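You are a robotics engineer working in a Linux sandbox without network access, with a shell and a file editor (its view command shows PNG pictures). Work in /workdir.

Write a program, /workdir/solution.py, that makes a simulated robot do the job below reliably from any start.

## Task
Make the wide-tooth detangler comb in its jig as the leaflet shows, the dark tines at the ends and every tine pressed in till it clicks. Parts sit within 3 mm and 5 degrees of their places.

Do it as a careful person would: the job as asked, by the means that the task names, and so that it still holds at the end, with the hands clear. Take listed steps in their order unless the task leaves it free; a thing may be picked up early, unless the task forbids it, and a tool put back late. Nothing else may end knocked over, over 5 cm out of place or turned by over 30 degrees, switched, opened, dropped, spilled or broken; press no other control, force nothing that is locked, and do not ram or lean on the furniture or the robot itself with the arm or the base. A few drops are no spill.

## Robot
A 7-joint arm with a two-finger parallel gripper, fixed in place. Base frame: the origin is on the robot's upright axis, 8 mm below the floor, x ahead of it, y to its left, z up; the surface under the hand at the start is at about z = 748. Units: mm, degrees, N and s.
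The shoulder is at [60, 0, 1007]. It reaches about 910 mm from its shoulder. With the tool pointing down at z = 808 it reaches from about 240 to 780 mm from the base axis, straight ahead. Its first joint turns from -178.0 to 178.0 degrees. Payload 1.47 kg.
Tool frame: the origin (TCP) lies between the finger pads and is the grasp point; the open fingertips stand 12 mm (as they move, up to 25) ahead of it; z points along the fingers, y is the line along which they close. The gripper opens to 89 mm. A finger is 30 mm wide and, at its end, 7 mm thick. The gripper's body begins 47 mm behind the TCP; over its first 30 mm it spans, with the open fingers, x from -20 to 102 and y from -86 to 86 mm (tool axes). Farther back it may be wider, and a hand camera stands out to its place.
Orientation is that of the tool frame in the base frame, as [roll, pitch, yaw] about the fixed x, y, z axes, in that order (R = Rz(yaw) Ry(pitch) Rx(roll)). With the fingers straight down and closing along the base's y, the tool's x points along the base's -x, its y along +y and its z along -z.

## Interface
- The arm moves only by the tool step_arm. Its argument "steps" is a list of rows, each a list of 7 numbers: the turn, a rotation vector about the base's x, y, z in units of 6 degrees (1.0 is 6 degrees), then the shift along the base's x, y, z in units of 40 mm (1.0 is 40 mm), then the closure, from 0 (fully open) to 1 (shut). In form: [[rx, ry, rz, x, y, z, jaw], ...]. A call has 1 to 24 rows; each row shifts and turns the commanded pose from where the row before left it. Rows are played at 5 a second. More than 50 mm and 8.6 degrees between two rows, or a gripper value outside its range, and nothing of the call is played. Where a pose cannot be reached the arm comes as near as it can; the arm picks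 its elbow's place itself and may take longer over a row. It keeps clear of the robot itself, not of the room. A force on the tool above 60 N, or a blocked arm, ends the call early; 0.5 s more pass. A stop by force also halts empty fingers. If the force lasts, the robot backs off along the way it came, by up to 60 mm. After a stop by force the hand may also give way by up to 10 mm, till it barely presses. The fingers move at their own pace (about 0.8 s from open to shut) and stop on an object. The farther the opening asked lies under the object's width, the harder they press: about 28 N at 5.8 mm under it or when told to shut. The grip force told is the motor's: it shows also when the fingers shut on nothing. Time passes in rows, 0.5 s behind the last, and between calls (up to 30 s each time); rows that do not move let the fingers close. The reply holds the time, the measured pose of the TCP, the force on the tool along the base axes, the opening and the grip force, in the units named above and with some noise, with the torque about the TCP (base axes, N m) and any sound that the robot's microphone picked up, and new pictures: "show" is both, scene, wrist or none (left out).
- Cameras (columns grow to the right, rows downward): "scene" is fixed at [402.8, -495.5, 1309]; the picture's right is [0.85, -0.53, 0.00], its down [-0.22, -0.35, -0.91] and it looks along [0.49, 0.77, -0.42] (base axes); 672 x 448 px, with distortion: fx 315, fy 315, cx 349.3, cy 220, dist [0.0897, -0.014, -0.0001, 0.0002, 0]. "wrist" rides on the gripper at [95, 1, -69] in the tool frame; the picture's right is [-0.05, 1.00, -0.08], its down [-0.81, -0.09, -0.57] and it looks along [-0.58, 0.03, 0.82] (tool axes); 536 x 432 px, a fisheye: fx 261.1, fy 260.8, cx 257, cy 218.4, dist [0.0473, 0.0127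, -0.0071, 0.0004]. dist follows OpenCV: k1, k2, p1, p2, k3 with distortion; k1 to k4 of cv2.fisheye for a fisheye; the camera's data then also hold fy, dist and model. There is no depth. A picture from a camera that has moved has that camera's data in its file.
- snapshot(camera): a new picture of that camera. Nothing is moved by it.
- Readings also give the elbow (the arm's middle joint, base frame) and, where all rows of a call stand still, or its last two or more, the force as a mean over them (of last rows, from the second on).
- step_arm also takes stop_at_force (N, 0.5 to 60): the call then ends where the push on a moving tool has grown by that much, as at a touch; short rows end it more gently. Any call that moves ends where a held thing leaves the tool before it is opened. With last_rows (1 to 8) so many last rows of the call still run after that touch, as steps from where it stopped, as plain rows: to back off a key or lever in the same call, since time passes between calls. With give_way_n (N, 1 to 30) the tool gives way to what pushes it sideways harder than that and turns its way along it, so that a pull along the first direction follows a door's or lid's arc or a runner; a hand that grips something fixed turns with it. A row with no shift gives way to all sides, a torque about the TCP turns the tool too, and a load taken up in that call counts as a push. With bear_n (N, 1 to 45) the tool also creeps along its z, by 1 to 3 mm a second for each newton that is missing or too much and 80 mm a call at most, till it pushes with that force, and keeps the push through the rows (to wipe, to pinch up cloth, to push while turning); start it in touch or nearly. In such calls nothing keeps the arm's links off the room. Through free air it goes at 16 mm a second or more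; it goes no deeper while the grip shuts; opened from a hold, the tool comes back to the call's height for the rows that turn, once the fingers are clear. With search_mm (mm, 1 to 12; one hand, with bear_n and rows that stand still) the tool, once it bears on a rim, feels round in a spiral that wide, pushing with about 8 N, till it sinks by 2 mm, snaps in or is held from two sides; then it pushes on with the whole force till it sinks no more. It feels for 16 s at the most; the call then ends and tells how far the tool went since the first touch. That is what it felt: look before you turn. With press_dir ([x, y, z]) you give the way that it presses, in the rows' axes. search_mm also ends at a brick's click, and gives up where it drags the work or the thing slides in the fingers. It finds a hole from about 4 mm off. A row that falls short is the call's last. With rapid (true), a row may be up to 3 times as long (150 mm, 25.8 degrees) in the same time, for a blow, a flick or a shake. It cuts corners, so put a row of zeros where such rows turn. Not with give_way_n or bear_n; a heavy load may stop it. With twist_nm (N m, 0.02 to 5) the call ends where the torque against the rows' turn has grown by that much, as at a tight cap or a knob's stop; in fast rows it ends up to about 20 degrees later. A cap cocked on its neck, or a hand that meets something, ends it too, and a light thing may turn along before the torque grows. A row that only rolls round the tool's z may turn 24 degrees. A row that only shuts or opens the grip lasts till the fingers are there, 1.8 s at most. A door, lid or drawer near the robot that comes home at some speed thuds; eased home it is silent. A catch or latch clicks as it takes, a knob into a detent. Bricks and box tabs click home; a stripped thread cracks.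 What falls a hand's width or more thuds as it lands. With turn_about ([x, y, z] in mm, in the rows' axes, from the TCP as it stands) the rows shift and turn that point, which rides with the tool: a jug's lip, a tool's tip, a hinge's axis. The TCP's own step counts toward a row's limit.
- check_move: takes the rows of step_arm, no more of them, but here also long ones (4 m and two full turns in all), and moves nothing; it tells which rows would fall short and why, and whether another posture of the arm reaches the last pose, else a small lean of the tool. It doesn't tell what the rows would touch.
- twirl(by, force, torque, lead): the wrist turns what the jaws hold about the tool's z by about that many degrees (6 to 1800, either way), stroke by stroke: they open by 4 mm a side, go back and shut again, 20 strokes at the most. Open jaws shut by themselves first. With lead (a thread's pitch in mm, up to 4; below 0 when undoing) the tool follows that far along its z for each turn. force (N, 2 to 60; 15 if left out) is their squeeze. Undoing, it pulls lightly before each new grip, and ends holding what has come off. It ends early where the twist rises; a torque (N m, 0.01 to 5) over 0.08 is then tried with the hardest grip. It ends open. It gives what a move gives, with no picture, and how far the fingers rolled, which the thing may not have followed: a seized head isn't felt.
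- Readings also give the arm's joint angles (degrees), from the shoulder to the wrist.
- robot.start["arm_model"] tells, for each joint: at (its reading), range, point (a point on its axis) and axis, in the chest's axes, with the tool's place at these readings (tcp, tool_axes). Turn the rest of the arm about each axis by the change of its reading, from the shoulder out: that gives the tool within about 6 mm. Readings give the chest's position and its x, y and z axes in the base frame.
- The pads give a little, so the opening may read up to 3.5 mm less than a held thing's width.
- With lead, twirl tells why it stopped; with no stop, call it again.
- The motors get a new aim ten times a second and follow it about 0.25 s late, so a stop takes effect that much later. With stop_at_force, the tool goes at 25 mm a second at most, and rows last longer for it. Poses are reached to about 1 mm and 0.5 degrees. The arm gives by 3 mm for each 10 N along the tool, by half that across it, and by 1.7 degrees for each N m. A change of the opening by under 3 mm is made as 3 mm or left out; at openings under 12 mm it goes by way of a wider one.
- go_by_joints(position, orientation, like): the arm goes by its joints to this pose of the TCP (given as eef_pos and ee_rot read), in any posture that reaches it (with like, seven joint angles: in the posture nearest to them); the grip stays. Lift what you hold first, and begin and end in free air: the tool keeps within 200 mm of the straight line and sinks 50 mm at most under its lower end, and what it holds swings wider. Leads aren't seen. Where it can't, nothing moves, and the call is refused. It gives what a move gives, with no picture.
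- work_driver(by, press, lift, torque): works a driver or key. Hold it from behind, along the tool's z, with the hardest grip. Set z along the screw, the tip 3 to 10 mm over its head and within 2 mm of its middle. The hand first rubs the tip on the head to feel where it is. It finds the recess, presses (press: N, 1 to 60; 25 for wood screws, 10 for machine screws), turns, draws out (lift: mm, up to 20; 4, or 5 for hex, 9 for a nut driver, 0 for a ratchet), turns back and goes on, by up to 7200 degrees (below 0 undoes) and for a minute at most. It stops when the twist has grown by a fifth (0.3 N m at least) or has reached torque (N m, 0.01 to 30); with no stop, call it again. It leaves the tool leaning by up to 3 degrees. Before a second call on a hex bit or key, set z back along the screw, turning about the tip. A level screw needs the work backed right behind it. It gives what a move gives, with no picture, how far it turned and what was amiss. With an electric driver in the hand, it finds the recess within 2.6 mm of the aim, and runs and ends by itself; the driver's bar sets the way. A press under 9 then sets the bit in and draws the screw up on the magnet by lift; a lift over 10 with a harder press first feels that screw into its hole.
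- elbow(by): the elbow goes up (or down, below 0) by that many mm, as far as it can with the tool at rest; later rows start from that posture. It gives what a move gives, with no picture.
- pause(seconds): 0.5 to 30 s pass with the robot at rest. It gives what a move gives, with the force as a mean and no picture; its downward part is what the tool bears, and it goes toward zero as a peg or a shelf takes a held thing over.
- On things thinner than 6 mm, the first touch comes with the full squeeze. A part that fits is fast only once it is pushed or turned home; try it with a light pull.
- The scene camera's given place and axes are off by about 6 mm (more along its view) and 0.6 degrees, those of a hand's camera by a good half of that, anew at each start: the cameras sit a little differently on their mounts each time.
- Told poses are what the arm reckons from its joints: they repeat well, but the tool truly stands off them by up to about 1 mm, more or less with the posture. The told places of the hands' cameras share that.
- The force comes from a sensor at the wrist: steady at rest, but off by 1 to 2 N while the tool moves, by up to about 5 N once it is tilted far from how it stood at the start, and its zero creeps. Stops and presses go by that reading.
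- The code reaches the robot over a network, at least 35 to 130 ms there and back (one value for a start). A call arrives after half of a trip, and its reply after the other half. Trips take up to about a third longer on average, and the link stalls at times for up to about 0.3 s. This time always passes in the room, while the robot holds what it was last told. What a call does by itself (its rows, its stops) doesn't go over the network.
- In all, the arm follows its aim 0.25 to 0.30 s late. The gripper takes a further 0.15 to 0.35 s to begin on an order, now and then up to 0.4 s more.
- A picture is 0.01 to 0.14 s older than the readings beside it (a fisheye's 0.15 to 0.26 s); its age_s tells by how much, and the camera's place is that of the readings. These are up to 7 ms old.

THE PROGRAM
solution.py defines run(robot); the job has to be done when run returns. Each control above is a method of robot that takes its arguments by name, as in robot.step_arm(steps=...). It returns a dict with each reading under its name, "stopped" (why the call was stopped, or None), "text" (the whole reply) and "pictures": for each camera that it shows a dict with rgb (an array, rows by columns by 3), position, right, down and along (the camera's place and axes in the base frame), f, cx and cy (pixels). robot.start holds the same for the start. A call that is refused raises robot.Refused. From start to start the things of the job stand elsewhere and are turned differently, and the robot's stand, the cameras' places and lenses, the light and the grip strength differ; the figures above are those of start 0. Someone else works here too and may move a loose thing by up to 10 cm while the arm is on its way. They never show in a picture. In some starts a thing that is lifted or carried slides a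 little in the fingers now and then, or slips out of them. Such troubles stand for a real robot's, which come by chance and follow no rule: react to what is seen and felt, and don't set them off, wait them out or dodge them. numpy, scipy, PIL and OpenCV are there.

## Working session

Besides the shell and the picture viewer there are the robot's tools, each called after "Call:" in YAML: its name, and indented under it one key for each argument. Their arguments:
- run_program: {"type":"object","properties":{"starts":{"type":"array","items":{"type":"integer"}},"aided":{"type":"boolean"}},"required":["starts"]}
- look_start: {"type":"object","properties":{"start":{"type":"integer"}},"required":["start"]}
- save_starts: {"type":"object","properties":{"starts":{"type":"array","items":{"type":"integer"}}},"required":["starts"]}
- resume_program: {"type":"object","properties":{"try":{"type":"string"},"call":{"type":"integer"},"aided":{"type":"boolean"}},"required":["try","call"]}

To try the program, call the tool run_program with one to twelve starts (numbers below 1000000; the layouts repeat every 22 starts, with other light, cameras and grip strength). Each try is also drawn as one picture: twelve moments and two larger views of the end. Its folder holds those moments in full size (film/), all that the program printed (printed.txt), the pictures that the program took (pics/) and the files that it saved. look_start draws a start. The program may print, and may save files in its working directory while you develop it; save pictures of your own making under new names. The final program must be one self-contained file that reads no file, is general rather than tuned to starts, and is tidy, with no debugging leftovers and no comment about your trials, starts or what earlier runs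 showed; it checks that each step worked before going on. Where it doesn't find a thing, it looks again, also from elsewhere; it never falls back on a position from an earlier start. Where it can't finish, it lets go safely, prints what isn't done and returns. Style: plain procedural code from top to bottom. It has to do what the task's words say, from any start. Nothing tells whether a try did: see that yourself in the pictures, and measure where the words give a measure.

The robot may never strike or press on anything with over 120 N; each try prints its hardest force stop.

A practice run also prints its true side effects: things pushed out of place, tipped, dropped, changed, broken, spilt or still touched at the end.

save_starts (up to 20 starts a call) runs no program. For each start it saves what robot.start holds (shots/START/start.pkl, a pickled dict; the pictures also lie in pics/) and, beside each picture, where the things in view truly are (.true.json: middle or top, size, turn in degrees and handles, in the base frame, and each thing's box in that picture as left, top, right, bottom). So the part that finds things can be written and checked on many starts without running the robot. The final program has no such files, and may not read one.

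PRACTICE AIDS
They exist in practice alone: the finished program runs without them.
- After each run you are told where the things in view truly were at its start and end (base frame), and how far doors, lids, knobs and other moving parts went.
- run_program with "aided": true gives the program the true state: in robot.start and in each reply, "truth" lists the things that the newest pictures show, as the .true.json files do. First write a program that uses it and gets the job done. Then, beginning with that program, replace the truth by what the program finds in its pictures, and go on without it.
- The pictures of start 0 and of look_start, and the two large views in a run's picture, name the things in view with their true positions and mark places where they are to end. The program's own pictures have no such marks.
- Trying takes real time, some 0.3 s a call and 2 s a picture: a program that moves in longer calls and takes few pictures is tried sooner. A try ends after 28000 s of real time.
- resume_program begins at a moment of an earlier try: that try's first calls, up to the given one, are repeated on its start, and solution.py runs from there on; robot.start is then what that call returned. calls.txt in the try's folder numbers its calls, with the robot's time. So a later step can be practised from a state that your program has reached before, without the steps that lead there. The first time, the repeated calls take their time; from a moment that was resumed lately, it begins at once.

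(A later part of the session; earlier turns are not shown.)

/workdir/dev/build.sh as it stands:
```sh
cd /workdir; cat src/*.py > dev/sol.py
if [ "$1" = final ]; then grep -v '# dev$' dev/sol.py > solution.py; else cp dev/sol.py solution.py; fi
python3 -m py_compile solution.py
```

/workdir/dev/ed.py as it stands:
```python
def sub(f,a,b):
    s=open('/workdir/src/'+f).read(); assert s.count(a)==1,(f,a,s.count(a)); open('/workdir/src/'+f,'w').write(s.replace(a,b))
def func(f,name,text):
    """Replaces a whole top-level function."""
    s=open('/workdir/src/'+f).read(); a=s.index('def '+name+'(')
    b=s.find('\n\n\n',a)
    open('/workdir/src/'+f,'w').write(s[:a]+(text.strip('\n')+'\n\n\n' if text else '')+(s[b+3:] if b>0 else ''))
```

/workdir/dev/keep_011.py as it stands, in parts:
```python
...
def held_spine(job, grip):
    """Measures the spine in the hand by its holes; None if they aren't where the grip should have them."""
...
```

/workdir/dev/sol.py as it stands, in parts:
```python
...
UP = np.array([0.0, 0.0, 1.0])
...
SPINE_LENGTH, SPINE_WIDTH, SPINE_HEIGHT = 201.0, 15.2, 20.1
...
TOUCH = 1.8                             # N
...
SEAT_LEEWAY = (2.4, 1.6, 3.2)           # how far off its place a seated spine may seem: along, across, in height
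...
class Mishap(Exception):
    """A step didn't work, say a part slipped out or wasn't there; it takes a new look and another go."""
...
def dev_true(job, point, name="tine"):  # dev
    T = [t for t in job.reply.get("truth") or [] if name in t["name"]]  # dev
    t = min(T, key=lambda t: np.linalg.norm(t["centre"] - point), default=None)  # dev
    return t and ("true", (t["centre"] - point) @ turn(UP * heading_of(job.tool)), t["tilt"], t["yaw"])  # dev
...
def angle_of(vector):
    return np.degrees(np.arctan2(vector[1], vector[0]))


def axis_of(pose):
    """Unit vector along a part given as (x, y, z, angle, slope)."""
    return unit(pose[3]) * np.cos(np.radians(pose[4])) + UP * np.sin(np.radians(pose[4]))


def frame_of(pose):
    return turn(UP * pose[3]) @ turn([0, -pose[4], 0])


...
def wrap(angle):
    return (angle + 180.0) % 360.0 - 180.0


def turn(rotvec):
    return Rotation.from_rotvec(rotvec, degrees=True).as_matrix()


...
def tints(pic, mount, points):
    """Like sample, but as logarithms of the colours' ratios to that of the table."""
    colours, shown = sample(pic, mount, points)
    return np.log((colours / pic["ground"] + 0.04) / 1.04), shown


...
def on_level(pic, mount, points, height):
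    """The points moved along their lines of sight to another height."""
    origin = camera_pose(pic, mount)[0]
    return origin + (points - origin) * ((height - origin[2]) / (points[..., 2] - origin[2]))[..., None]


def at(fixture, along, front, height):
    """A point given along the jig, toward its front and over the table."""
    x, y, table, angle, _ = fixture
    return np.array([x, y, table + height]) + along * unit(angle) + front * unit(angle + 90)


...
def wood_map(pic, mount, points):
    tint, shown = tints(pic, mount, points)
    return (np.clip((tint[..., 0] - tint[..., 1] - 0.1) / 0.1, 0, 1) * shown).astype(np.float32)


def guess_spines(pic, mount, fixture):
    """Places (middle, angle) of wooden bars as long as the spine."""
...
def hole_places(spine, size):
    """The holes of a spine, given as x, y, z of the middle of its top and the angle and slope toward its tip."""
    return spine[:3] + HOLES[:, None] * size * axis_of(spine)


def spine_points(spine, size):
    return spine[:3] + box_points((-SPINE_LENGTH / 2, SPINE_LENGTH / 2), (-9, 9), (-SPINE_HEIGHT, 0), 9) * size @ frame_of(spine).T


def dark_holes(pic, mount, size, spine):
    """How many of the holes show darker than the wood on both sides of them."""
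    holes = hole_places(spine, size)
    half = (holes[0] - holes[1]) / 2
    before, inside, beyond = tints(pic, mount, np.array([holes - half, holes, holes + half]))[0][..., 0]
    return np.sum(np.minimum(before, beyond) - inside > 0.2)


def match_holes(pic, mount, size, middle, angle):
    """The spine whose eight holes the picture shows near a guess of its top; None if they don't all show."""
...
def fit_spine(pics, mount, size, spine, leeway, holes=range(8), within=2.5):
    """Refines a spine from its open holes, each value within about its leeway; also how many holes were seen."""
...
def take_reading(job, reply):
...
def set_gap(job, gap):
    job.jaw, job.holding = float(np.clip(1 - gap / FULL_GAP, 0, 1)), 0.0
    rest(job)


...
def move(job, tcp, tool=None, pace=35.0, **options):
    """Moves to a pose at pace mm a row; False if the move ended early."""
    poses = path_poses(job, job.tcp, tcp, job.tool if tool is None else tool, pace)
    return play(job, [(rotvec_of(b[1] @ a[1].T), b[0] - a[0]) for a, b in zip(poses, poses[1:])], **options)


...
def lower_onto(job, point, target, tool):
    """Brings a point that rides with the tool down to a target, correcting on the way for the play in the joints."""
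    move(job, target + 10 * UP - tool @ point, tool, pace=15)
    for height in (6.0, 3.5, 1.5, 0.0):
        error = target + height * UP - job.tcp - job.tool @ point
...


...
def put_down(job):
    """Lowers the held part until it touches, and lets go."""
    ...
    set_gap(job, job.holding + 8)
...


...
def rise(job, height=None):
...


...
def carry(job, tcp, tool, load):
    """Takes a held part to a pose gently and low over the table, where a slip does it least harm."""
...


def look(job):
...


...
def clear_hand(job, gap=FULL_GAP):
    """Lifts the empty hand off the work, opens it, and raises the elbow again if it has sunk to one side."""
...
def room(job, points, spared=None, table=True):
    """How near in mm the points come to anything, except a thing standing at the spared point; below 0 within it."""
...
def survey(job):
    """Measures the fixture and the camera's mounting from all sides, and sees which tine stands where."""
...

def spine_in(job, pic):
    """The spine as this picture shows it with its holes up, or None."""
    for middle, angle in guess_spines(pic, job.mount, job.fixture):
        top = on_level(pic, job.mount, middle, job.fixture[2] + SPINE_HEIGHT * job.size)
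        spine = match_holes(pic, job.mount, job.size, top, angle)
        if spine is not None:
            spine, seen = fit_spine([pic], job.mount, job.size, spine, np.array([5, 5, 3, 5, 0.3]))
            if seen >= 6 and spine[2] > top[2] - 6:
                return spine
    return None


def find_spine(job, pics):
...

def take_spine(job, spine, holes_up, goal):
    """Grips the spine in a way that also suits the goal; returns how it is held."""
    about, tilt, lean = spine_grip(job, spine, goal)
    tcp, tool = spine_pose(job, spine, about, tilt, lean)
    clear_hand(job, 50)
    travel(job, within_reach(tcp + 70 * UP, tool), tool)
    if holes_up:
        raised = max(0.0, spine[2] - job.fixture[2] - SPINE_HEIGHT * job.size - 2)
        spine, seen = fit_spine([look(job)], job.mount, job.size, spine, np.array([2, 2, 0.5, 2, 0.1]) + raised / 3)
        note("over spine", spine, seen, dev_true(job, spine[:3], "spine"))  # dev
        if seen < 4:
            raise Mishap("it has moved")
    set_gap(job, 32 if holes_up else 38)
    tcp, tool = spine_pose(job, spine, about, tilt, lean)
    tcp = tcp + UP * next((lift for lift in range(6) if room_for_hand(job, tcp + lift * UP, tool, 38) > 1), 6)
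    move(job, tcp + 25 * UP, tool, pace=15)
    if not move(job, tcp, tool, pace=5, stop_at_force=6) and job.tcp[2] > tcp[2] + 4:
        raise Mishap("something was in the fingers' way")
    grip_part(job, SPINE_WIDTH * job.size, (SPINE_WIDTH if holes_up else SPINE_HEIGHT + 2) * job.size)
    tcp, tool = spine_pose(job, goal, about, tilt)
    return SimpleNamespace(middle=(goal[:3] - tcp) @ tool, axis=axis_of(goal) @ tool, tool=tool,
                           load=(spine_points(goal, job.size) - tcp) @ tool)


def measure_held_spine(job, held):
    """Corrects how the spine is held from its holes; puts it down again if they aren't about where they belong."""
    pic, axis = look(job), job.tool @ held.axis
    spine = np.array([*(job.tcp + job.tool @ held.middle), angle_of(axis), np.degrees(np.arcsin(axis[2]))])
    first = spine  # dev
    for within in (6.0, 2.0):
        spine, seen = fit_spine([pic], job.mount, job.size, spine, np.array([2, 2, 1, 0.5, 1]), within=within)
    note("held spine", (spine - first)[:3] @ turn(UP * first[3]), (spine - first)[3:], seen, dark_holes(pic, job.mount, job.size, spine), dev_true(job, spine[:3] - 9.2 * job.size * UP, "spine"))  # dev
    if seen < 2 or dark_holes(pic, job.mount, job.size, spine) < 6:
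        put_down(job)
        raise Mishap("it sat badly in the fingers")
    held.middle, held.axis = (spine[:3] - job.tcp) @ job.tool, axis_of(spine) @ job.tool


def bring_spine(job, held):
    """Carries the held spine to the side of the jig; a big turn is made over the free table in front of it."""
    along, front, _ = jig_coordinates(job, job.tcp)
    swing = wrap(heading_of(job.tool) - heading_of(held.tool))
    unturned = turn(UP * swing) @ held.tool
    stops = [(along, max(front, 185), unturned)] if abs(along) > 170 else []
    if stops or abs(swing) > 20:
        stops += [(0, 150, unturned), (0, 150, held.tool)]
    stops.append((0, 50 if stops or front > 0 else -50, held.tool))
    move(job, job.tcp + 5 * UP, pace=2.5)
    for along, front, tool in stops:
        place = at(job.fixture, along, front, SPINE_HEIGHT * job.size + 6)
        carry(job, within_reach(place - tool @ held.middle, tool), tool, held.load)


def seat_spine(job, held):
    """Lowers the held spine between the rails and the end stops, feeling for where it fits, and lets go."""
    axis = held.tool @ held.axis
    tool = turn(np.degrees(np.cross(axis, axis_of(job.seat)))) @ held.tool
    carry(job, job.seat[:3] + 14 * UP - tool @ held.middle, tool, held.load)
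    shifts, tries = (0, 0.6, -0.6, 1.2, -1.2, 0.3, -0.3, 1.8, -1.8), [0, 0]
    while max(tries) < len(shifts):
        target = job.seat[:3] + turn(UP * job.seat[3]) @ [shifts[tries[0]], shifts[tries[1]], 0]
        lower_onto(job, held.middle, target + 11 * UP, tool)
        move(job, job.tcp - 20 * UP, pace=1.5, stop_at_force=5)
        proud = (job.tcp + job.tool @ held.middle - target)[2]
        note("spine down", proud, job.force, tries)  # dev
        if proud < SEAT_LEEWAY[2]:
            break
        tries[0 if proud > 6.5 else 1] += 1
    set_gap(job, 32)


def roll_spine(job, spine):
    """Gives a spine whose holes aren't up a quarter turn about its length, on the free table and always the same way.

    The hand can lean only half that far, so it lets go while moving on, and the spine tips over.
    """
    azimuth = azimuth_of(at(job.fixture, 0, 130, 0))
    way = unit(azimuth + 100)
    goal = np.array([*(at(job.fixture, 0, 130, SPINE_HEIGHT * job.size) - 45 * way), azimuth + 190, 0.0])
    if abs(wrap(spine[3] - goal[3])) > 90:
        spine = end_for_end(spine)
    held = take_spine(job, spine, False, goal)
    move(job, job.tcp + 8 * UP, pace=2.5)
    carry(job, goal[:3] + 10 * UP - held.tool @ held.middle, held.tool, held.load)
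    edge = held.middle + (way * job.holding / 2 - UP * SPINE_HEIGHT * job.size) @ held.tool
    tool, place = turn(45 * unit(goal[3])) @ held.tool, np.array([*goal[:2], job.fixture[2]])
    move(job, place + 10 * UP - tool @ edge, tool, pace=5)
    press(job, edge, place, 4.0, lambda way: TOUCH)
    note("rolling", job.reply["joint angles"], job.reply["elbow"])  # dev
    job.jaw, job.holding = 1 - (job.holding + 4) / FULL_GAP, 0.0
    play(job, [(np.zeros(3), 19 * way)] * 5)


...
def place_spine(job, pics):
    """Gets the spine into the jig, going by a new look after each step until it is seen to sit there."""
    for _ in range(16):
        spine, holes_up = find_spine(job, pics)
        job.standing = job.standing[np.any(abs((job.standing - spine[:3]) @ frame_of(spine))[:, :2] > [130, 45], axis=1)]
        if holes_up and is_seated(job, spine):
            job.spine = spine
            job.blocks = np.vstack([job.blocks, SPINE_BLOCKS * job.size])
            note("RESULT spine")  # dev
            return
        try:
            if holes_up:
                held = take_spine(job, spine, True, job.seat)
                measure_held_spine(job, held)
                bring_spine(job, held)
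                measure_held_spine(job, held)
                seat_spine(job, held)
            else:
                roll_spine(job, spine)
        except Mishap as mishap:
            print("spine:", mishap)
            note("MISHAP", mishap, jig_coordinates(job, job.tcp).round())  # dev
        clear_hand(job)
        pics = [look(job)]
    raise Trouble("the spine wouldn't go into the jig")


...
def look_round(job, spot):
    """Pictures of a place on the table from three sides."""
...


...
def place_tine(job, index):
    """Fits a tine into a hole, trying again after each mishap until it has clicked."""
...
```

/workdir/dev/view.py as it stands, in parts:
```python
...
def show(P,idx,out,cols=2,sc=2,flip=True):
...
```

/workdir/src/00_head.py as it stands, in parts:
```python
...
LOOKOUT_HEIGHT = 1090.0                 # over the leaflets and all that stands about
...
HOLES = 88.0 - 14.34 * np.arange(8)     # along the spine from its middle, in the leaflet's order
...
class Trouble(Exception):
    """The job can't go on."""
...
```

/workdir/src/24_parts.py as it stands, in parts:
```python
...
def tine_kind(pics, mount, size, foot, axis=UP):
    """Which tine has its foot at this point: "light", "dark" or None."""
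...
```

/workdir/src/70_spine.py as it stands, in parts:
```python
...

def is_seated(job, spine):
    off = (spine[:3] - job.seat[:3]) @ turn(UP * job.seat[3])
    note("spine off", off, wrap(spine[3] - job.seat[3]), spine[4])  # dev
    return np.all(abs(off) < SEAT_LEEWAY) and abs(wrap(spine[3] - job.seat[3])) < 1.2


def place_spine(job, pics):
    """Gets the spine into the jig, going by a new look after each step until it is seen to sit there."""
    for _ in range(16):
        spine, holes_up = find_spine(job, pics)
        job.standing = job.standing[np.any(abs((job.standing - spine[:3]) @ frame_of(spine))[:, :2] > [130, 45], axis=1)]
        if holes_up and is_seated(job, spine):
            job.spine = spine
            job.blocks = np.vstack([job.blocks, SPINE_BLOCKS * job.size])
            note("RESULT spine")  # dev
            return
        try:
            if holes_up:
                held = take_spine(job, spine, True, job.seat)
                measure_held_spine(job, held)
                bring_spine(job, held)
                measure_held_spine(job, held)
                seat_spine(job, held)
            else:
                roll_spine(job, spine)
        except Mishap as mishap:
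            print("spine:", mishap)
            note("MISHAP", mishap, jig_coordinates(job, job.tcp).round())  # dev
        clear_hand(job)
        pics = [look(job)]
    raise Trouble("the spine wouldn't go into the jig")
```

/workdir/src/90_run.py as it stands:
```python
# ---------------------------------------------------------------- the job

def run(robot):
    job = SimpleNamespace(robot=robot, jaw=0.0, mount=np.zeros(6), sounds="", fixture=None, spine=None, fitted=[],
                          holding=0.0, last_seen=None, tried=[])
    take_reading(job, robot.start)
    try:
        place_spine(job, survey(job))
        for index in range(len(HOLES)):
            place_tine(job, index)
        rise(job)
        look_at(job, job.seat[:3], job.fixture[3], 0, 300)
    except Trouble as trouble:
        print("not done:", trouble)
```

```bash
cd /workdir && python3 - <<'E'
import sys; sys.path.insert(0,'dev')
from ed import *
func('24_parts.py','dark_holes','')
open('src/24_parts.py','a').write('''def follow_spine(pic, mount, size, spine, leeway):
    """Like fit_spine, for a spine that may also have shifted along its length; None if its holes don't show."""
    shifts = np.arange(-90.0, 91.0)
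    for within in (6.0, 4.0, 2.5):
        holes = hole_places(spine, size) + shifts[:, None, None] * axis_of(spine)
        half = (holes[0, 0] - holes[0, 1]) / 2
        before, inside, beyond = (tints(pic, mount, holes + k * half)[0][..., 0] for k in (-1, 0, 1))
        wood = wood_map(pic, mount, holes - half) * wood_map(pic, mount, holes + half)
        counts = (np.clip((np.minimum(before, beyond) - inside) / 0.3, 0, 1) * wood).sum(1)
        best = np.argmax(counts - abs(shifts) / 150)
        spine = spine + [*(shifts[best] * axis_of(spine)), 0, 0]
        spine, seen = fit_spine([pic], mount, size, spine, leeway, within=within)
    note("follow", counts[best], seen)  # dev
    return spine if counts[best] > 5.5 and seen >= 2 else None


''')
func('70_spine.py','spine_in','''
def spine_in(job, pic):
    """The spine as this picture shows it with its holes up, or None."""
    for middle, angle in guess_spines(pic, job.mount, job.fixture):
        top = on_level(pic, job.mount, middle, job.fixture[2] + SPINE_HEIGHT * job.size)
        spine = match_holes(pic, job.mount, job.size, top, angle)
        if spine is not None:
            spine = follow_spine(pic, job.mount, job.size, spine, np.array([5, 5, 3, 5, 0.2]))
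        if spine is not None and spine[2] > top[2] - 6:
            return spine
    return None
''')
sub('70_spine.py','''        spine, seen = fit_spine([look(job)], job.mount, job.size, spine, np.array([2, 2, 0.5, 2, 0.1]) + raised / 3)
        note("over spine", spine, seen, dev_true(job, spine[:3], "spine"))  # dev
        if seen < 4:
            raise Mishap("it has moved")
''','''        spine = follow_spine(look(job), job.mount, job.size, spine, np.array([2, 2, 0.3, 2, 0.06]) + raised / 4)
        if spine is None:
            raise Mishap("it has moved")
        note("over spine", spine, dev_true(job, spine[:3], "spine"))  # dev
''')
sub('70_spine.py','''    return SimpleNamespace(middle=(goal[:3] - tcp) @ tool, axis=axis_of(goal) @ tool, tool=tool,
                           load=(spine_points(goal, job.size) - tcp) @ tool)
''','''    return held_spine(job, goal, tcp, tool, tool)
''')
sub('70_spine.py','''def take_spine(''','''def held_spine(job, spine, tcp, tool, final_tool):
    """A spine in the frame of a hand at this pose, with the hand's axes that lay it in its goal."""
    return SimpleNamespace(middle=(spine[:3] - tcp) @ tool, axis=axis_of(spine) @ tool,
                           load=(spine_points(spine, job.size) - tcp) @ tool, tool=final_tool)


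def take_spine(''')
func('70_spine.py','measure_held_spine','''
def measure_held_spine(job, held):
    """How the spine is truly held, by its holes; puts it down again if it sits badly."""
    pic, axis = look(job), job.tool @ held.axis
    expected = np.array([*(job.tcp + job.tool @ held.middle), angle_of(axis), np.degrees(np.arcsin(axis[2]))])
    spine = follow_spine(pic, job.mount, job.size, expected, np.array([2, 2, 1, 0.5, 0.7]))
    if spine is None or np.linalg.norm(spine[:3] - expected[:3]) > 20:
        put_down(job)
        raise Mishap("it sat badly in the fingers")
    note("held spine", (spine - expected)[:3] @ turn(UP * spine[3]), (spine - expected)[3:], spine[4], dev_true(job, spine[:3] - 9.2 * job.size * UP, "spine"))  # dev
    skew = np.cross(held.tool @ (axis_of(spine) @ job.tool), axis_of(job.seat))
    return held_spine(job, spine, job.tcp, job.tool, turn(np.degrees(skew)) @ held.tool)
''')
func('70_spine.py','seat_spine','''
def seat_spine(job, held):
    """Lowers the held spine between the rails and the end stops, feeling for where it fits, and lets go."""
    carry(job, job.seat[:3] + 14 * UP - held.tool @ held.middle, held.tool, held.load)
    shifts, tries = (0, 0.6, -0.6, 1.2, -1.2, 1.8, -1.8), [0, 0]
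    while max(tries) < len(shifts):
        target = job.seat[:3] + turn(UP * job.seat[3]) @ [shifts[tries[0]], shifts[tries[1]], 0]
        lower_onto(job, held.middle, target + 11 * UP, held.tool)
        move(job, job.tcp - 20 * UP, pace=1.5, stop_at_force=5)
        proud = (job.tcp + job.tool @ held.middle - target)[2]
        note("spine down", proud, job.force, tries)  # dev
        if proud < SEAT_LEEWAY[2]:
            set_gap(job, 32)
            return
        on_end_stop = proud > 6.5
        tries[0 if on_end_stop else 1] += 1
    bring_spine(job, held)
    put_down(job)
    raise Mishap("it didn't sink into the jig")
''')
sub('70_spine.py','stops or front > 0 else','stops or front > -20 else')
sub('70_spine.py','''                held = take_spine(job, spine, True, job.seat)
                measure_held_spine(job, held)
                bring_spine(job, held)
                measure_held_spine(job, held)
                seat_spine(job, held)
''','''                held = measure_held_spine(job, take_spine(job, spine, True, job.seat))
                bring_spine(job, held)
                seat_spine(job, measure_held_spine(job, held))
''')
sub('70_spine.py','''    goal = np.array([*(at(job.fixture, 0, 130, SPINE_HEIGHT * job.size) - 45 * way), azimuth + 190, 0.0])
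''','''    for front in range(110, 190, 10):
        goal = np.array([*at(job.fixture, -20, front, SPINE_HEIGHT * job.size), azimuth + 190, 0.0])
        points = spine_points(goal, job.size)
        if room(job, np.vstack([points, points + 110 * way]), table=False) > 15:
            break
''')
sub('70_spine.py','SPINE_HEIGHT + 2) * job.size','SPINE_HEIGHT + 3) * job.size')
sub('70_spine.py','lambda way: TOUCH)\n    note("rolling"','lambda _: TOUCH)\n    note("rolling"')
E
sh dev/build.sh; cat > dev/t_hs.py <<'E'
import sys,re,glob,pickle,os
os.chdir('/tmp'); exec(open('/workdir/dev/sol.py').read()); os.chdir('/workdir')
N=[]
def note(*a): N.append(a)
rng=np.random.default_rng(0)
for f in sorted(glob.glob('runs/0*/log.txt')):
    L=open(f).read()
    for m in re.finditer(r'\[(\d+)\] (held spine|over spine|spine off)',L):
        fn=os.path.dirname(f)+'/p%03d.pkl'%int(m.group(1))
        if not os.path.exists(fn) or m.group(2)!=sys.argv[1]: continue
        pic,j=pickle.load(open(fn,'rb')); job=SimpleNamespace(**j)
        t=[t for t in pic['truth'] or [] if 'spine' in t['name']]
        if not t: continue
        t=t[0]; true=np.array([*(t['centre']+9.2*job.size*UP),t['yaw']+180,0]); out=[]
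        for sh in ((0,) if sys.argv[1]=='spine off' else (0,7,-14,30)):
            g=true+[*(sh*axis_of(true)+rng.normal(0,.7,3)),0,0]
            N.clear()
            sp=spine_in(job,pic) if sys.argv[1]=='spine off' else follow_spine(pic,job.mount,job.size,g,np.array([2,2,1,.5,.7]) if 'held' in sys.argv[1] else np.array([2,2,.3,2,.06]))
            out.append('None %s'%(N[-1:],) if sp is None else '%5.1f %4.1f %4.1f (%.1f %d)'%(((sp-true)[:3]@axis_of(true)),sp[2]-true[2],sp[4],*N[-1][1:]))
        bad=any('None' in o or abs(float(o.split()[0]))>2 or float(o.split('(')[1].split()[0])<7 for o in out)
        if bad: print(f[5:16],m.group(1),t['tilt'],' | '.join(out))
        else: print('.',end='')
E
for k in "held spine" "over spine" "spine off"; do python3 dev/t_hs.py "$k"; echo; done
```

```text
.........018_start10 35 1 -14.9  0.3  0.5 (7.6 5) | -15.1  0.5  0.4 (7.6 5) | -15.4  0.9  0.2 (7.6 5) | -15.3  0.7  0.3 (7.6 5)
018_start11 32 0 -14.8 -0.5  0.6 (7.9 4) | -14.5 -0.8  0.8 (7.9 4) | -14.6 -0.7  0.8 (7.9 4) | -14.9 -0.4  0.6 (7.9 4)
018_start12 34 0   1.2 -0.2  0.1 (6.9 7) |   1.2 -0.2  0.1 (6.9 7) |   1.2 -0.2  0.1 (6.9 7) |   1.2 -0.2  0.1 (6.9 7)
018_start13 32 0   2.2 -1.3 -0.1 (8.0 4) |   1.0 -0.2 -0.7 (8.0 4) |   1.8 -0.9 -0.4 (8.0 4) |   2.5 -1.5 -0.0 (8.0 4)
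.018_start15 33 0   0.5  1.3 -0.5 (7.8 3) |   1.0  1.0 -0.3 (7.8 3) |   2.2  0.1  0.4 (7.8 3) |   1.7  0.4  0.1 (7.8 3)
018_start6/ 35 0 -14.8  0.1  0.0 (6.1 5) | -14.7 -0.1  0.1 (6.0 5) | -14.7 -0.1  0.1 (6.0 5) | -14.3 -0.6  0.3 (6.0 5)
.....024_start10 93 0 -13.9 -1.3  0.6 (7.3 4) | -13.6 -1.6  0.8 (7.3 4) | -13.3 -1.9  0.9 (7.4 4) | -13.5 -1.8  0.8 (7.3 4)
024_start10 104 0 -15.5 -0.4  0.1 (6.2 5) | -15.4 -0.5  0.1 (6.2 5) | -15.6 -0.3  0.0 (6.2 5) | -15.7 -0.2 -0.0 (6.2 5)
025_start10 32 0 -15.3 -0.3  0.3 (7.3 5) | -15.7  0.2  0.1 (7.3 5) | -14.8 -0.8  0.5 (7.3 5) | -15.3 -0.2  0.3 (7.3 5)
025_start10 38 0 -15.5 -0.3 -0.1 (6.4 5) | -15.9  0.2 -0.3 (6.4 5) | -15.7  0.0 -0.2 (6.4 5) | -16.4  0.7 -0.5 (6.4 5)
025_start11 30 0 -16.2  0.6  0.1 (7.2 4) | -16.0  0.3  0.2 (7.2 4) | -16.0  0.4  0.2 (7.2 4) | -15.9  0.2  0.3 (7.2 4)
025_start11 39 0 -14.9 -0.5  0.2 (7.6 4) | -14.5 -1.0  0.5 (7.6 4) | -14.7 -0.7  0.3 (7.6 4) | -14.6 -0.8  0.4 (7.6 4)
.025_start12 41 1   0.1  1.0  0.2 (7.1 5) | -14.6  0.7  0.3 (7.1 5) | -14.4  0.4  0.4 (7.1 5) | -14.6  0.6  0.3 (7.1 5)
..025_start4/ 32 0   0.1  1.6  0.6 (6.0 3) |  -0.1  1.8  0.5 (6.0 3) |   0.1  1.6  0.6 (6.0 3) |  -0.1  1.7  0.5 (6.0 3)
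.025_start4/ 137 2   2.1 -1.6 -1.4 (8.0 5) |   2.1 -1.5 -1.4 (8.0 5) |   2.3 -1.7 -1.3 (8.0 5) |   2.0 -1.4 -1.5 (8.0 5)
..025_start7/ 35 4   0.8  0.1  0.3 (6.6 7) |   0.7  0.2  0.3 (6.6 7) |   0.8  0.2  0.3 (6.6 7) |   0.7  0.3  0.3 (6.6 7)
.025_start7/ 594 1   0.7  0.3 -0.2 (6.2 7) |   0.7  0.3 -0.2 (6.2 7) |  14.9  0.3 -0.5 (6.0 6) |  14.9  0.3 -0.5 (6.0 6)

........011_start5/ 25 0   1.0 -0.2  0.1 (8.0 8) |   0.7  0.2 -0.0 (8.0 8) | -14.1  0.2 -0.0 (8.0 7) |   0.8  0.2 -0.0 (8.0 8)
.....018_start14 25 0  -1.2  0.4 -0.1 (8.0 8) |  -1.1  0.2 -0.0 (8.0 8) | -15.7 -0.1  0.1 (8.0 7) |  -1.1  0.1  0.0 (8.0 8)
.018_start16 26 0   0.6  0.3  0.0 (8.0 8) |   0.6  0.2  0.1 (8.0 8) | -13.3  0.2  0.1 (8.0 7) |   0.4  0.5 -0.0 (8.0 8)
.018_start7/ 25 0   0.2  0.2  0.0 (8.0 8) |   0.3  0.1  0.1 (8.0 8) | -14.1  0.3  0.0 (8.0 7) |   0.1  0.3  0.0 (8.0 8)
....020_start16 26 0   0.6  0.1  0.1 (8.0 8) |   0.5  0.2  0.0 (8.0 8) | -13.1 -0.1  0.1 (8.0 7) |   0.6  0.1  0.1 (8.0 8)
.020_start7/ 25 0   0.3 -0.1 -0.1 (8.0 8) |   0.4 -0.2 -0.0 (8.0 8) | -13.9 -0.2 -0.0 (8.0 7) |   0.5 -0.3  0.0 (8.0 8)
.......025_start4/ 132 2   3.0 -4.7 -0.3 (8.0 8) |   2.9 -4.7 -0.3 (8.0 8) |   3.0 -4.7 -0.2 (8.0 8) |   2.9 -4.7 -0.3 (8.0 8)
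025_start7/ 26 0   0.7  0.4  0.0 (8.0 8) |   0.9  0.0  0.1 (8.0 8) | -13.5  0.3  0.1 (8.0 7) |   0.7  0.3  0.0 (8.0 8)
.
...............011_start5/ 45 0   2.1  0.5 -0.0 (8.0 8)
................................................
```

```bash
cd /workdir && python3 - <<'E'
import sys; sys.path.insert(0,'dev')
from ed import *
func('24_parts.py','follow_spine','''
def follow_spine(pic, mount, size, spine, leeway):
    """Like fit_spine, for a spine that may also have shifted along its length; None if its holes don't show."""
    shifts, pitch = np.arange(-90.0, 91.0), (HOLES[0] - HOLES[1]) * size
    for within in (6.0, 4.0, 2.5):
        axis = axis_of(spine)
        holes = hole_places(spine, size) + shifts[:, None, None] * axis
        red = [tints(pic, mount, holes + way * axis)[0][..., 0] for way in (-pitch / 2, -1.3, 1.3, pitch / 2)]
        counts = np.clip((np.minimum(red[0], red[3]) - np.maximum(red[1], red[2])) / 0.45, 0, 1).sum(1)
        beyond_tip = wood_map(pic, mount, holes + 1.5 * pitch * axis)[:, 0]
        best = np.argmax(counts - 0.7 * beyond_tip - abs(shifts) / 150)
        spine, seen = fit_spine([pic], mount, size, spine + [*(shifts[best] * axis), 0, 0], leeway, within=within)
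    note("follow", counts[best], seen, np.sort((counts - 0.7 * beyond_tip)[abs(shifts - shifts[best]) > 8])[-1])  # dev
    return spine if counts[best] > 4.5 and seen >= 2 else None
''')
E
sh dev/build.sh; sed -i "s/(%.1f %d)/(%.1f %d %.1f)/; s/float(o.split('(')\[1\].split()\[0\])<7/float(o.split('(')[1].split()[0])<float(o.split()[-1][:-1])+0.75/" dev/t_hs.py; for k in "held spine" "over spine" "spine off"; do python3 dev/t_hs.py "$k"; echo; done
```

```text
.010_start1/ 33 0   0.6  1.0  0.0 (8.0 8 7.4) |   0.6  1.0  0.0 (8.0 8 7.4) |   0.6  1.0  0.0 (8.0 8 7.4) |   0.6  1.0  0.0 (8.0 8 7.4)
.011_start1/ 33 0  -0.1  0.4  0.0 (8.0 8 8.0) |  -0.1  0.4  0.0 (8.0 8 8.0) |  -0.1  0.4  0.0 (8.0 8 8.0) |  16.0  0.4 -0.0 (8.0 7 8.0)
.....018_start10 35 1   0.3  0.8  0.3 (8.0 5 8.0) |   0.1  1.0  0.2 (8.0 5 7.9) |  -0.4  1.4 -0.0 (8.0 5 8.0) |  -0.2  1.3  0.0 (8.0 5 8.0)
018_start11 32 0   0.9  0.0  0.5 (8.0 5 7.7) |   1.2 -0.3  0.7 (8.0 5 7.5) |   1.2 -0.2  0.6 (8.0 5 7.5) |   0.9  0.0  0.5 (8.0 5 7.7)
.018_start13 32 0   2.3 -1.4 -0.1 (8.0 4 7.8) |   0.8 -0.0 -0.9 (8.0 4 7.2) |   1.9 -1.0 -0.3 (8.0 4 7.9) |   2.2 -1.3 -0.2 (8.0 4 7.8)
.018_start15 33 0  16.7  0.0 -0.2 (7.7 2 7.3) |  17.5 -0.5  0.1 (7.8 2 7.3) |  19.0 -1.5  0.6 (7.9 2 7.3) |  17.8 -0.7  0.2 (7.9 2 7.3)
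....020_start16 51 0   1.0 -0.5  0.5 (8.0 6 7.1) |   0.5 -0.0  0.2 (8.0 6 7.3) |   1.2 -0.7  0.6 (8.0 6 7.2) |   1.1 -0.6  0.5 (8.0 6 7.1)
020_start7/ 49 0  -0.0 -0.3 -0.2 (8.0 6 7.8) |  15.1 -1.1  0.1 (7.9 5 8.0) |   0.3 -0.6 -0.1 (8.0 6 8.0) |   0.2 -0.6 -0.1 (8.0 6 7.9)
..025_start10 32 0  -0.2  0.3  0.1 (7.6 5 7.7) |  -0.6  0.6 -0.1 (7.6 5 7.7) |   0.3 -0.2  0.3 (7.6 5 7.7) |  16.7 -0.8  0.5 (7.7 4 7.6)
..025_start11 39 0   0.8 -0.0  0.1 (8.0 5 7.3) |   1.2 -0.5  0.3 (8.0 5 7.2) |   0.9 -0.2  0.2 (8.0 5 7.3) |   1.1 -0.4  0.3 (8.0 5 7.3)
..025_start2/ 32 0   2.1 -1.2  0.5 (7.9 4 7.1) |   2.0 -1.1  0.5 (7.9 4 7.1) |   1.9 -1.0  0.4 (7.9 4 7.0) |   1.4 -0.5  0.2 (7.8 4 7.0)
.025_start4/ 32 0   0.1  1.6  0.6 (6.6 3 5.8) |  -0.1  1.8  0.5 (6.4 3 5.7) |   0.1  1.6  0.6 (6.6 3 5.8) |   0.2  1.5  0.7 (6.1 3 5.7)
.025_start4/ 137 2   2.1 -1.5 -1.4 (8.0 5 7.0) |   2.1 -1.5 -1.4 (8.0 5 7.0) |   2.4 -1.9 -1.2 (8.0 5 7.0) |   2.0 -1.4 -1.4 (8.0 5 7.0)
.025_start7/ 31 1   1.4 -0.3  0.4 (8.0 5 7.0) |   1.9 -0.7  0.7 (8.0 5 7.0) |   1.3 -0.2  0.3 (8.0 5 7.0) |   2.1 -0.9  0.8 (8.0 5 7.0)
.025_start7/ 589 0   0.2  0.3  0.2 (7.4 7 6.8) |   0.2  0.3  0.2 (7.4 7 6.8) |   0.2  0.3  0.2 (7.4 7 6.8) |   0.2  0.3  0.2 (7.4 7 6.8)
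.
............018_start12 26 0   1.1  0.1  0.0 (8.0 8 7.2) |   1.1  0.2  0.0 (8.0 8 7.3) |   1.1  0.1  0.0 (8.0 8 7.2) |   1.1  0.1  0.0 (8.0 8 7.2)
....................025_start4/ 132 2   3.0 -4.7 -0.3 (8.0 8 7.0) |   3.0 -4.7 -0.3 (8.0 8 7.0) |   3.0 -4.8 -0.2 (8.0 8 7.0) |   2.9 -4.7 -0.3 (8.0 8 7.0)
..
010_start0/ 21 0  -0.3 -0.2 -0.1 (8.0 8 7.3)
010_start0/ 44 0   0.6  0.3 -0.1 (8.0 8 7.9)
.010_start1/ 44 0   0.3  1.1  0.0 (8.0 8 8.0)
.010_start9/ 44 0   1.2  1.8 -0.1 (8.0 8 7.9)
.011_start1/ 46 0   0.3  0.7  0.0 (8.0 8 8.0)
..011_start3/ 20 0   0.6  1.3 -0.1 (8.0 8 7.3)
011_start3/ 46 0  -0.0  1.1 -0.0 (8.0 8 8.0)
.011_start4/ 59 0   0.4 -0.1 -0.1 (8.0 8 7.7)
.011_start5/ 45 0   2.1  0.5 -0.0 (8.0 8 8.0)
.011_start9/ 45 0   1.5  1.2 -0.0 (8.0 8 7.9)
.018_start10 47 0   0.4  0.9 -0.1 (8.0 8 8.0)
018_start11 20 0   0.3  0.2 -0.1 (8.0 8 7.3)
018_start11 44 0   0.9  0.1 -0.0 (8.0 8 8.0)
.018_start12 46 0   0.4 -0.1  0.1 (8.0 8 8.0)
.018_start13 50 0   0.3 -0.2 -0.0 (8.0 8 8.0)
.018_start14 57 0  -0.9  0.2 -0.1 (8.0 8 7.8)
.018_start15 45 0   0.8  1.7 -0.1 (8.0 8 8.0)
.018_start16 39 0   0.4  0.1 -0.1 (8.0 8 8.0)
.018_start6/ 47 0   1.1  0.0 -0.0 (8.0 8 7.9)
.018_start7/ 45 0  -0.1  0.2 -0.0 (8.0 8 7.7)
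.018_start8/ 44 0  -0.2  0.1 -0.1 (8.0 8 8.0)
020_start0/ 21 0  -0.3  0.2 -0.1 (8.0 8 7.3)
020_start0/ 45 0   0.3  0.7 -0.1 (8.0 8 8.0)
....020_start16 63 0   0.7 -0.1 -0.0 (8.0 8 7.8)
..020_start7/ 79 0   1.0 -0.6 -0.0 (8.0 8 8.0)
.024_start10 120 0   0.4  0.6 -0.0 (8.0 8 8.0)
025_start10 22 0   0.8  0.4 -0.1 (8.0 8 7.3)
025_start10 53 0   0.1  0.1  0.0 (8.0 8 8.0)
025_start11 21 0   0.4 -0.0 -0.1 (8.0 8 7.3)
025_start11 54 0   0.9  0.2 -0.0 (8.0 8 8.0)
.025_start12 57 0  -0.0  1.0 -0.0 (8.0 8 8.0)
.025_start2/ 52 0   1.3 -0.1 -0.0 (8.0 8 8.0)
025_start4/ 22 0   1.7  0.6 -0.1 (8.0 8 7.3)
025_start4/ 128 2   1.3 -4.4 -0.3 (8.0 8 7.9)
025_start4/ 157 0   0.0  0.4  0.0 (8.0 8 7.8)
..025_start7/ 610 0   0.2  0.2 -0.0 (8.0 8 8.0)
```

```bash
cd /workdir && python3 - <<'E'
import sys; sys.path.insert(0,'dev')
from ed import *
func('24_parts.py','follow_spine','''
def follow_spine(pic, mount, size, spine, leeway):
    """Like fit_spine, for a spine that may also have shifted along its length; None if its holes don't show."""
    shifts, pitch = np.arange(-90.0, 91.0), (HOLES[0] - HOLES[1]) * size
    for within in (6.0, 4.0, 2.5):
        axis = axis_of(spine)
        holes = hole_places(spine, size) + shifts[:, None, None] * axis
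        red = [tints(pic, mount, holes + way * axis)[0][..., 0] for way in (-pitch / 2, -1.3, 1.3, pitch / 2)]
        counts = np.clip((np.minimum(red[0], red[3]) - np.maximum(red[1], red[2])) / 0.45, 0, 1).sum(1)
        tip, beyond = (wood_map(pic, mount, holes + way * pitch * axis)[:, 0] for way in (0.4, 1.4))
        best = np.argmax(counts + 0.8 * (tip - beyond) - abs(shifts) / 100)
        spine, seen = fit_spine([pic], mount, size, spine + [*(shifts[best] * axis), 0, 0], leeway, within=within)
    note("follow", counts[best], seen, np.sort((counts + 0.8 * (tip - beyond))[abs(shifts - shifts[best]) > 8])[-1] - 0.8 * (tip - beyond)[best])  # dev
    return spine if counts[best] > 4.5 and seen >= 2 else None
''')
func('70_spine.py','is_seated','''
def is_seated(job, spine):
    """Whether the spine, seen from several sides, lies level in its place in the jig."""
    if np.linalg.norm(spine[:3] - job.seat[:3]) > 9:
        return False
    pics = look_round(job, hole_places(spine, job.size).mean(0))
    off = fit_spine(pics, job.mount, job.size, spine, np.array([3, 3, 3, 2, 2]), within=4.0)[0] - job.seat
    note("spine off", off[:3] @ frame_of(job.seat), wrap(off[3:]))  # dev
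    return np.all(abs(off[:3] @ frame_of(job.seat)) < SEAT_LEEWAY) and np.all(abs(wrap(off[3:])) < 1.1)
''')
sub('70_spine.py','''            job.spine = spine
''','''            job.spine = job.seat
''')
E
sh dev/build.sh;  for k in "held spine" "over spine" "spine off"; do python3 dev/t_hs.py "$k"; echo; done
```

```text
.........018_start10 35 1   0.2  0.8  0.3 (8.0 5 8.0) |  -0.2  1.3  0.0 (7.7 5 7.0) |  -0.9  1.9 -0.3 (7.2 5 7.1) |  17.3 -0.3  0.7 (8.0 4 8.0)
018_start11 32 0   0.9  0.0  0.5 (8.0 5 7.8) |   1.2 -0.3  0.7 (8.0 5 7.8) |   1.2 -0.2  0.6 (8.0 5 7.8) |   0.9  0.0  0.5 (8.0 5 7.8)
.018_start13 32 0   2.3 -1.4 -0.1 (8.0 4 7.0) |   1.0 -0.2 -0.7 (8.0 4 6.6) |   1.9 -1.0 -0.3 (8.0 4 7.1) |   2.2 -1.3 -0.2 (8.0 4 7.0)
.018_start15 33 0   1.1  0.9 -0.2 (7.5 3 7.1) |   1.2  0.9 -0.2 (7.6 3 7.2) |   2.4 -0.1  0.5 (7.6 3 7.2) |   1.6  0.6  0.0 (7.6 3 7.1)
......024_start10 93 0   1.4 -1.0  0.5 (8.0 4 7.8) |   1.7 -1.2  0.7 (8.0 4 7.8) | -13.7 -1.6  0.7 (7.0 4 7.1) | -13.8 -1.4  0.7 (7.0 4 7.1)
024_start10 104 0  -0.2 -0.1 -0.1 (8.0 5 7.8) |  -0.1 -0.2 -0.0 (8.0 5 7.8) |  -0.3 -0.1 -0.1 (8.0 5 7.8) |  -0.5  0.1 -0.2 (8.0 5 7.8)
025_start10 32 0  -0.3  0.4  0.0 (7.6 5 7.6) |  -0.6  0.6 -0.1 (7.6 5 7.7) |   0.3 -0.2  0.3 (7.6 5 7.7) |  16.7 -0.8  0.5 (7.7 4 7.6)
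025_start10 38 0   0.1 -0.3 -0.1 (8.0 5 7.8) |  -0.6  0.3 -0.4 (8.0 5 7.8) |  -0.5  0.3 -0.4 (8.0 5 7.8) |  -0.6  0.3 -0.4 (8.0 5 7.8)
025_start11 30 0  -1.0  1.4 -0.5 (8.0 5 7.8) |  -0.8  1.2 -0.4 (8.0 5 7.8) |  -0.9  1.3 -0.4 (8.0 5 7.8) |  -0.7  1.1 -0.3 (8.0 5 7.8)
...025_start2/ 32 0   2.1 -1.2  0.5 (7.9 4 6.3) |   2.0 -1.1  0.5 (7.9 4 6.3) |   1.9 -1.0  0.4 (7.9 4 6.3) |   1.4 -0.5  0.2 (7.8 4 6.4)
...025_start4/ 137 2   2.1 -1.5 -1.4 (8.0 5 6.2) |   2.1 -1.5 -1.4 (8.0 5 6.2) |   2.5 -1.9 -1.2 (8.0 5 6.2) |   2.0 -1.4 -1.5 (8.0 5 6.2)
.025_start7/ 31 1   1.4 -0.3  0.4 (8.0 5 6.2) |   1.9 -0.7  0.7 (8.0 5 6.2) |   1.3 -0.2  0.3 (8.0 5 6.2) |   2.1 -0.9  0.8 (8.0 5 6.2)
...
.................................025_start4/ 132 2   3.0 -4.7 -0.3 (8.0 8 6.3) |   3.0 -4.7 -0.3 (8.0 8 6.3) |   3.0 -4.7 -0.2 (8.0 8 6.3) |   2.9 -4.7 -0.3 (8.0 8 6.3)
..
...............011_start5/ 45 0   2.1  0.5 -0.0 (8.0 8 7.2)
................................................
```

```bash
cd /workdir && python3 - <<'E'
import sys; sys.path.insert(0,'dev')
from ed import *
sub('24_parts.py','abs(shifts) / 100','abs(shifts) / 40')
open('src/90_run.py','w').write('''# ---------------------------------------------------------------- the job

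def inspect_comb(job):
    """Looks whether each hole holds the tine that the leaflet shows there."""
    pics = look_round(job, hole_places(job.spine, job.size).mean(0))
    wrong = [k + 1 for k, tine in enumerate(job.fitted) if tine_kind(pics, job.mount, job.size, tine.foot) != tine.kind]
    note("inspect", wrong)  # dev
    if wrong:
        raise Trouble(f"the tines in holes {wrong} don't look right")


def withdraw(job):
    """Puts down whatever the hand holds and lifts it clear."""
    for step in (put_down, lambda job: rise(job, LOOKOUT_HEIGHT))[0 if job.holding else 1:]:
        try:
            step(job)
        except (Mishap, job.robot.Refused) as trouble:
            print("while withdrawing:", trouble)


def run(robot):
    job = SimpleNamespace(robot=robot, jaw=0.0, mount=np.zeros(6), sounds="", fixture=None, spine=None, fitted=[],
                          holding=0.0, last_seen=None, tried=[])
    take_reading(job, robot.start)
    try:
        place_spine(job, survey(job))
        for index in range(len(HOLES)):
            place_tine(job, index)
        clear_hand(job)
        inspect_comb(job)
        print("done: the spine is in its jig and all eight tines have clicked in")
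    except (Trouble, robot.Refused) as trouble:
        withdraw(job)
        print(f"not done: {trouble}; the spine is {'not ' * (job.spine is None)}in the jig, "
              f"and {len(HOLES) - len(job.fitted)} of {len(HOLES)} tines remain to be fitted")
''')
E
sh dev/build.sh
```

```text
(no output)
```

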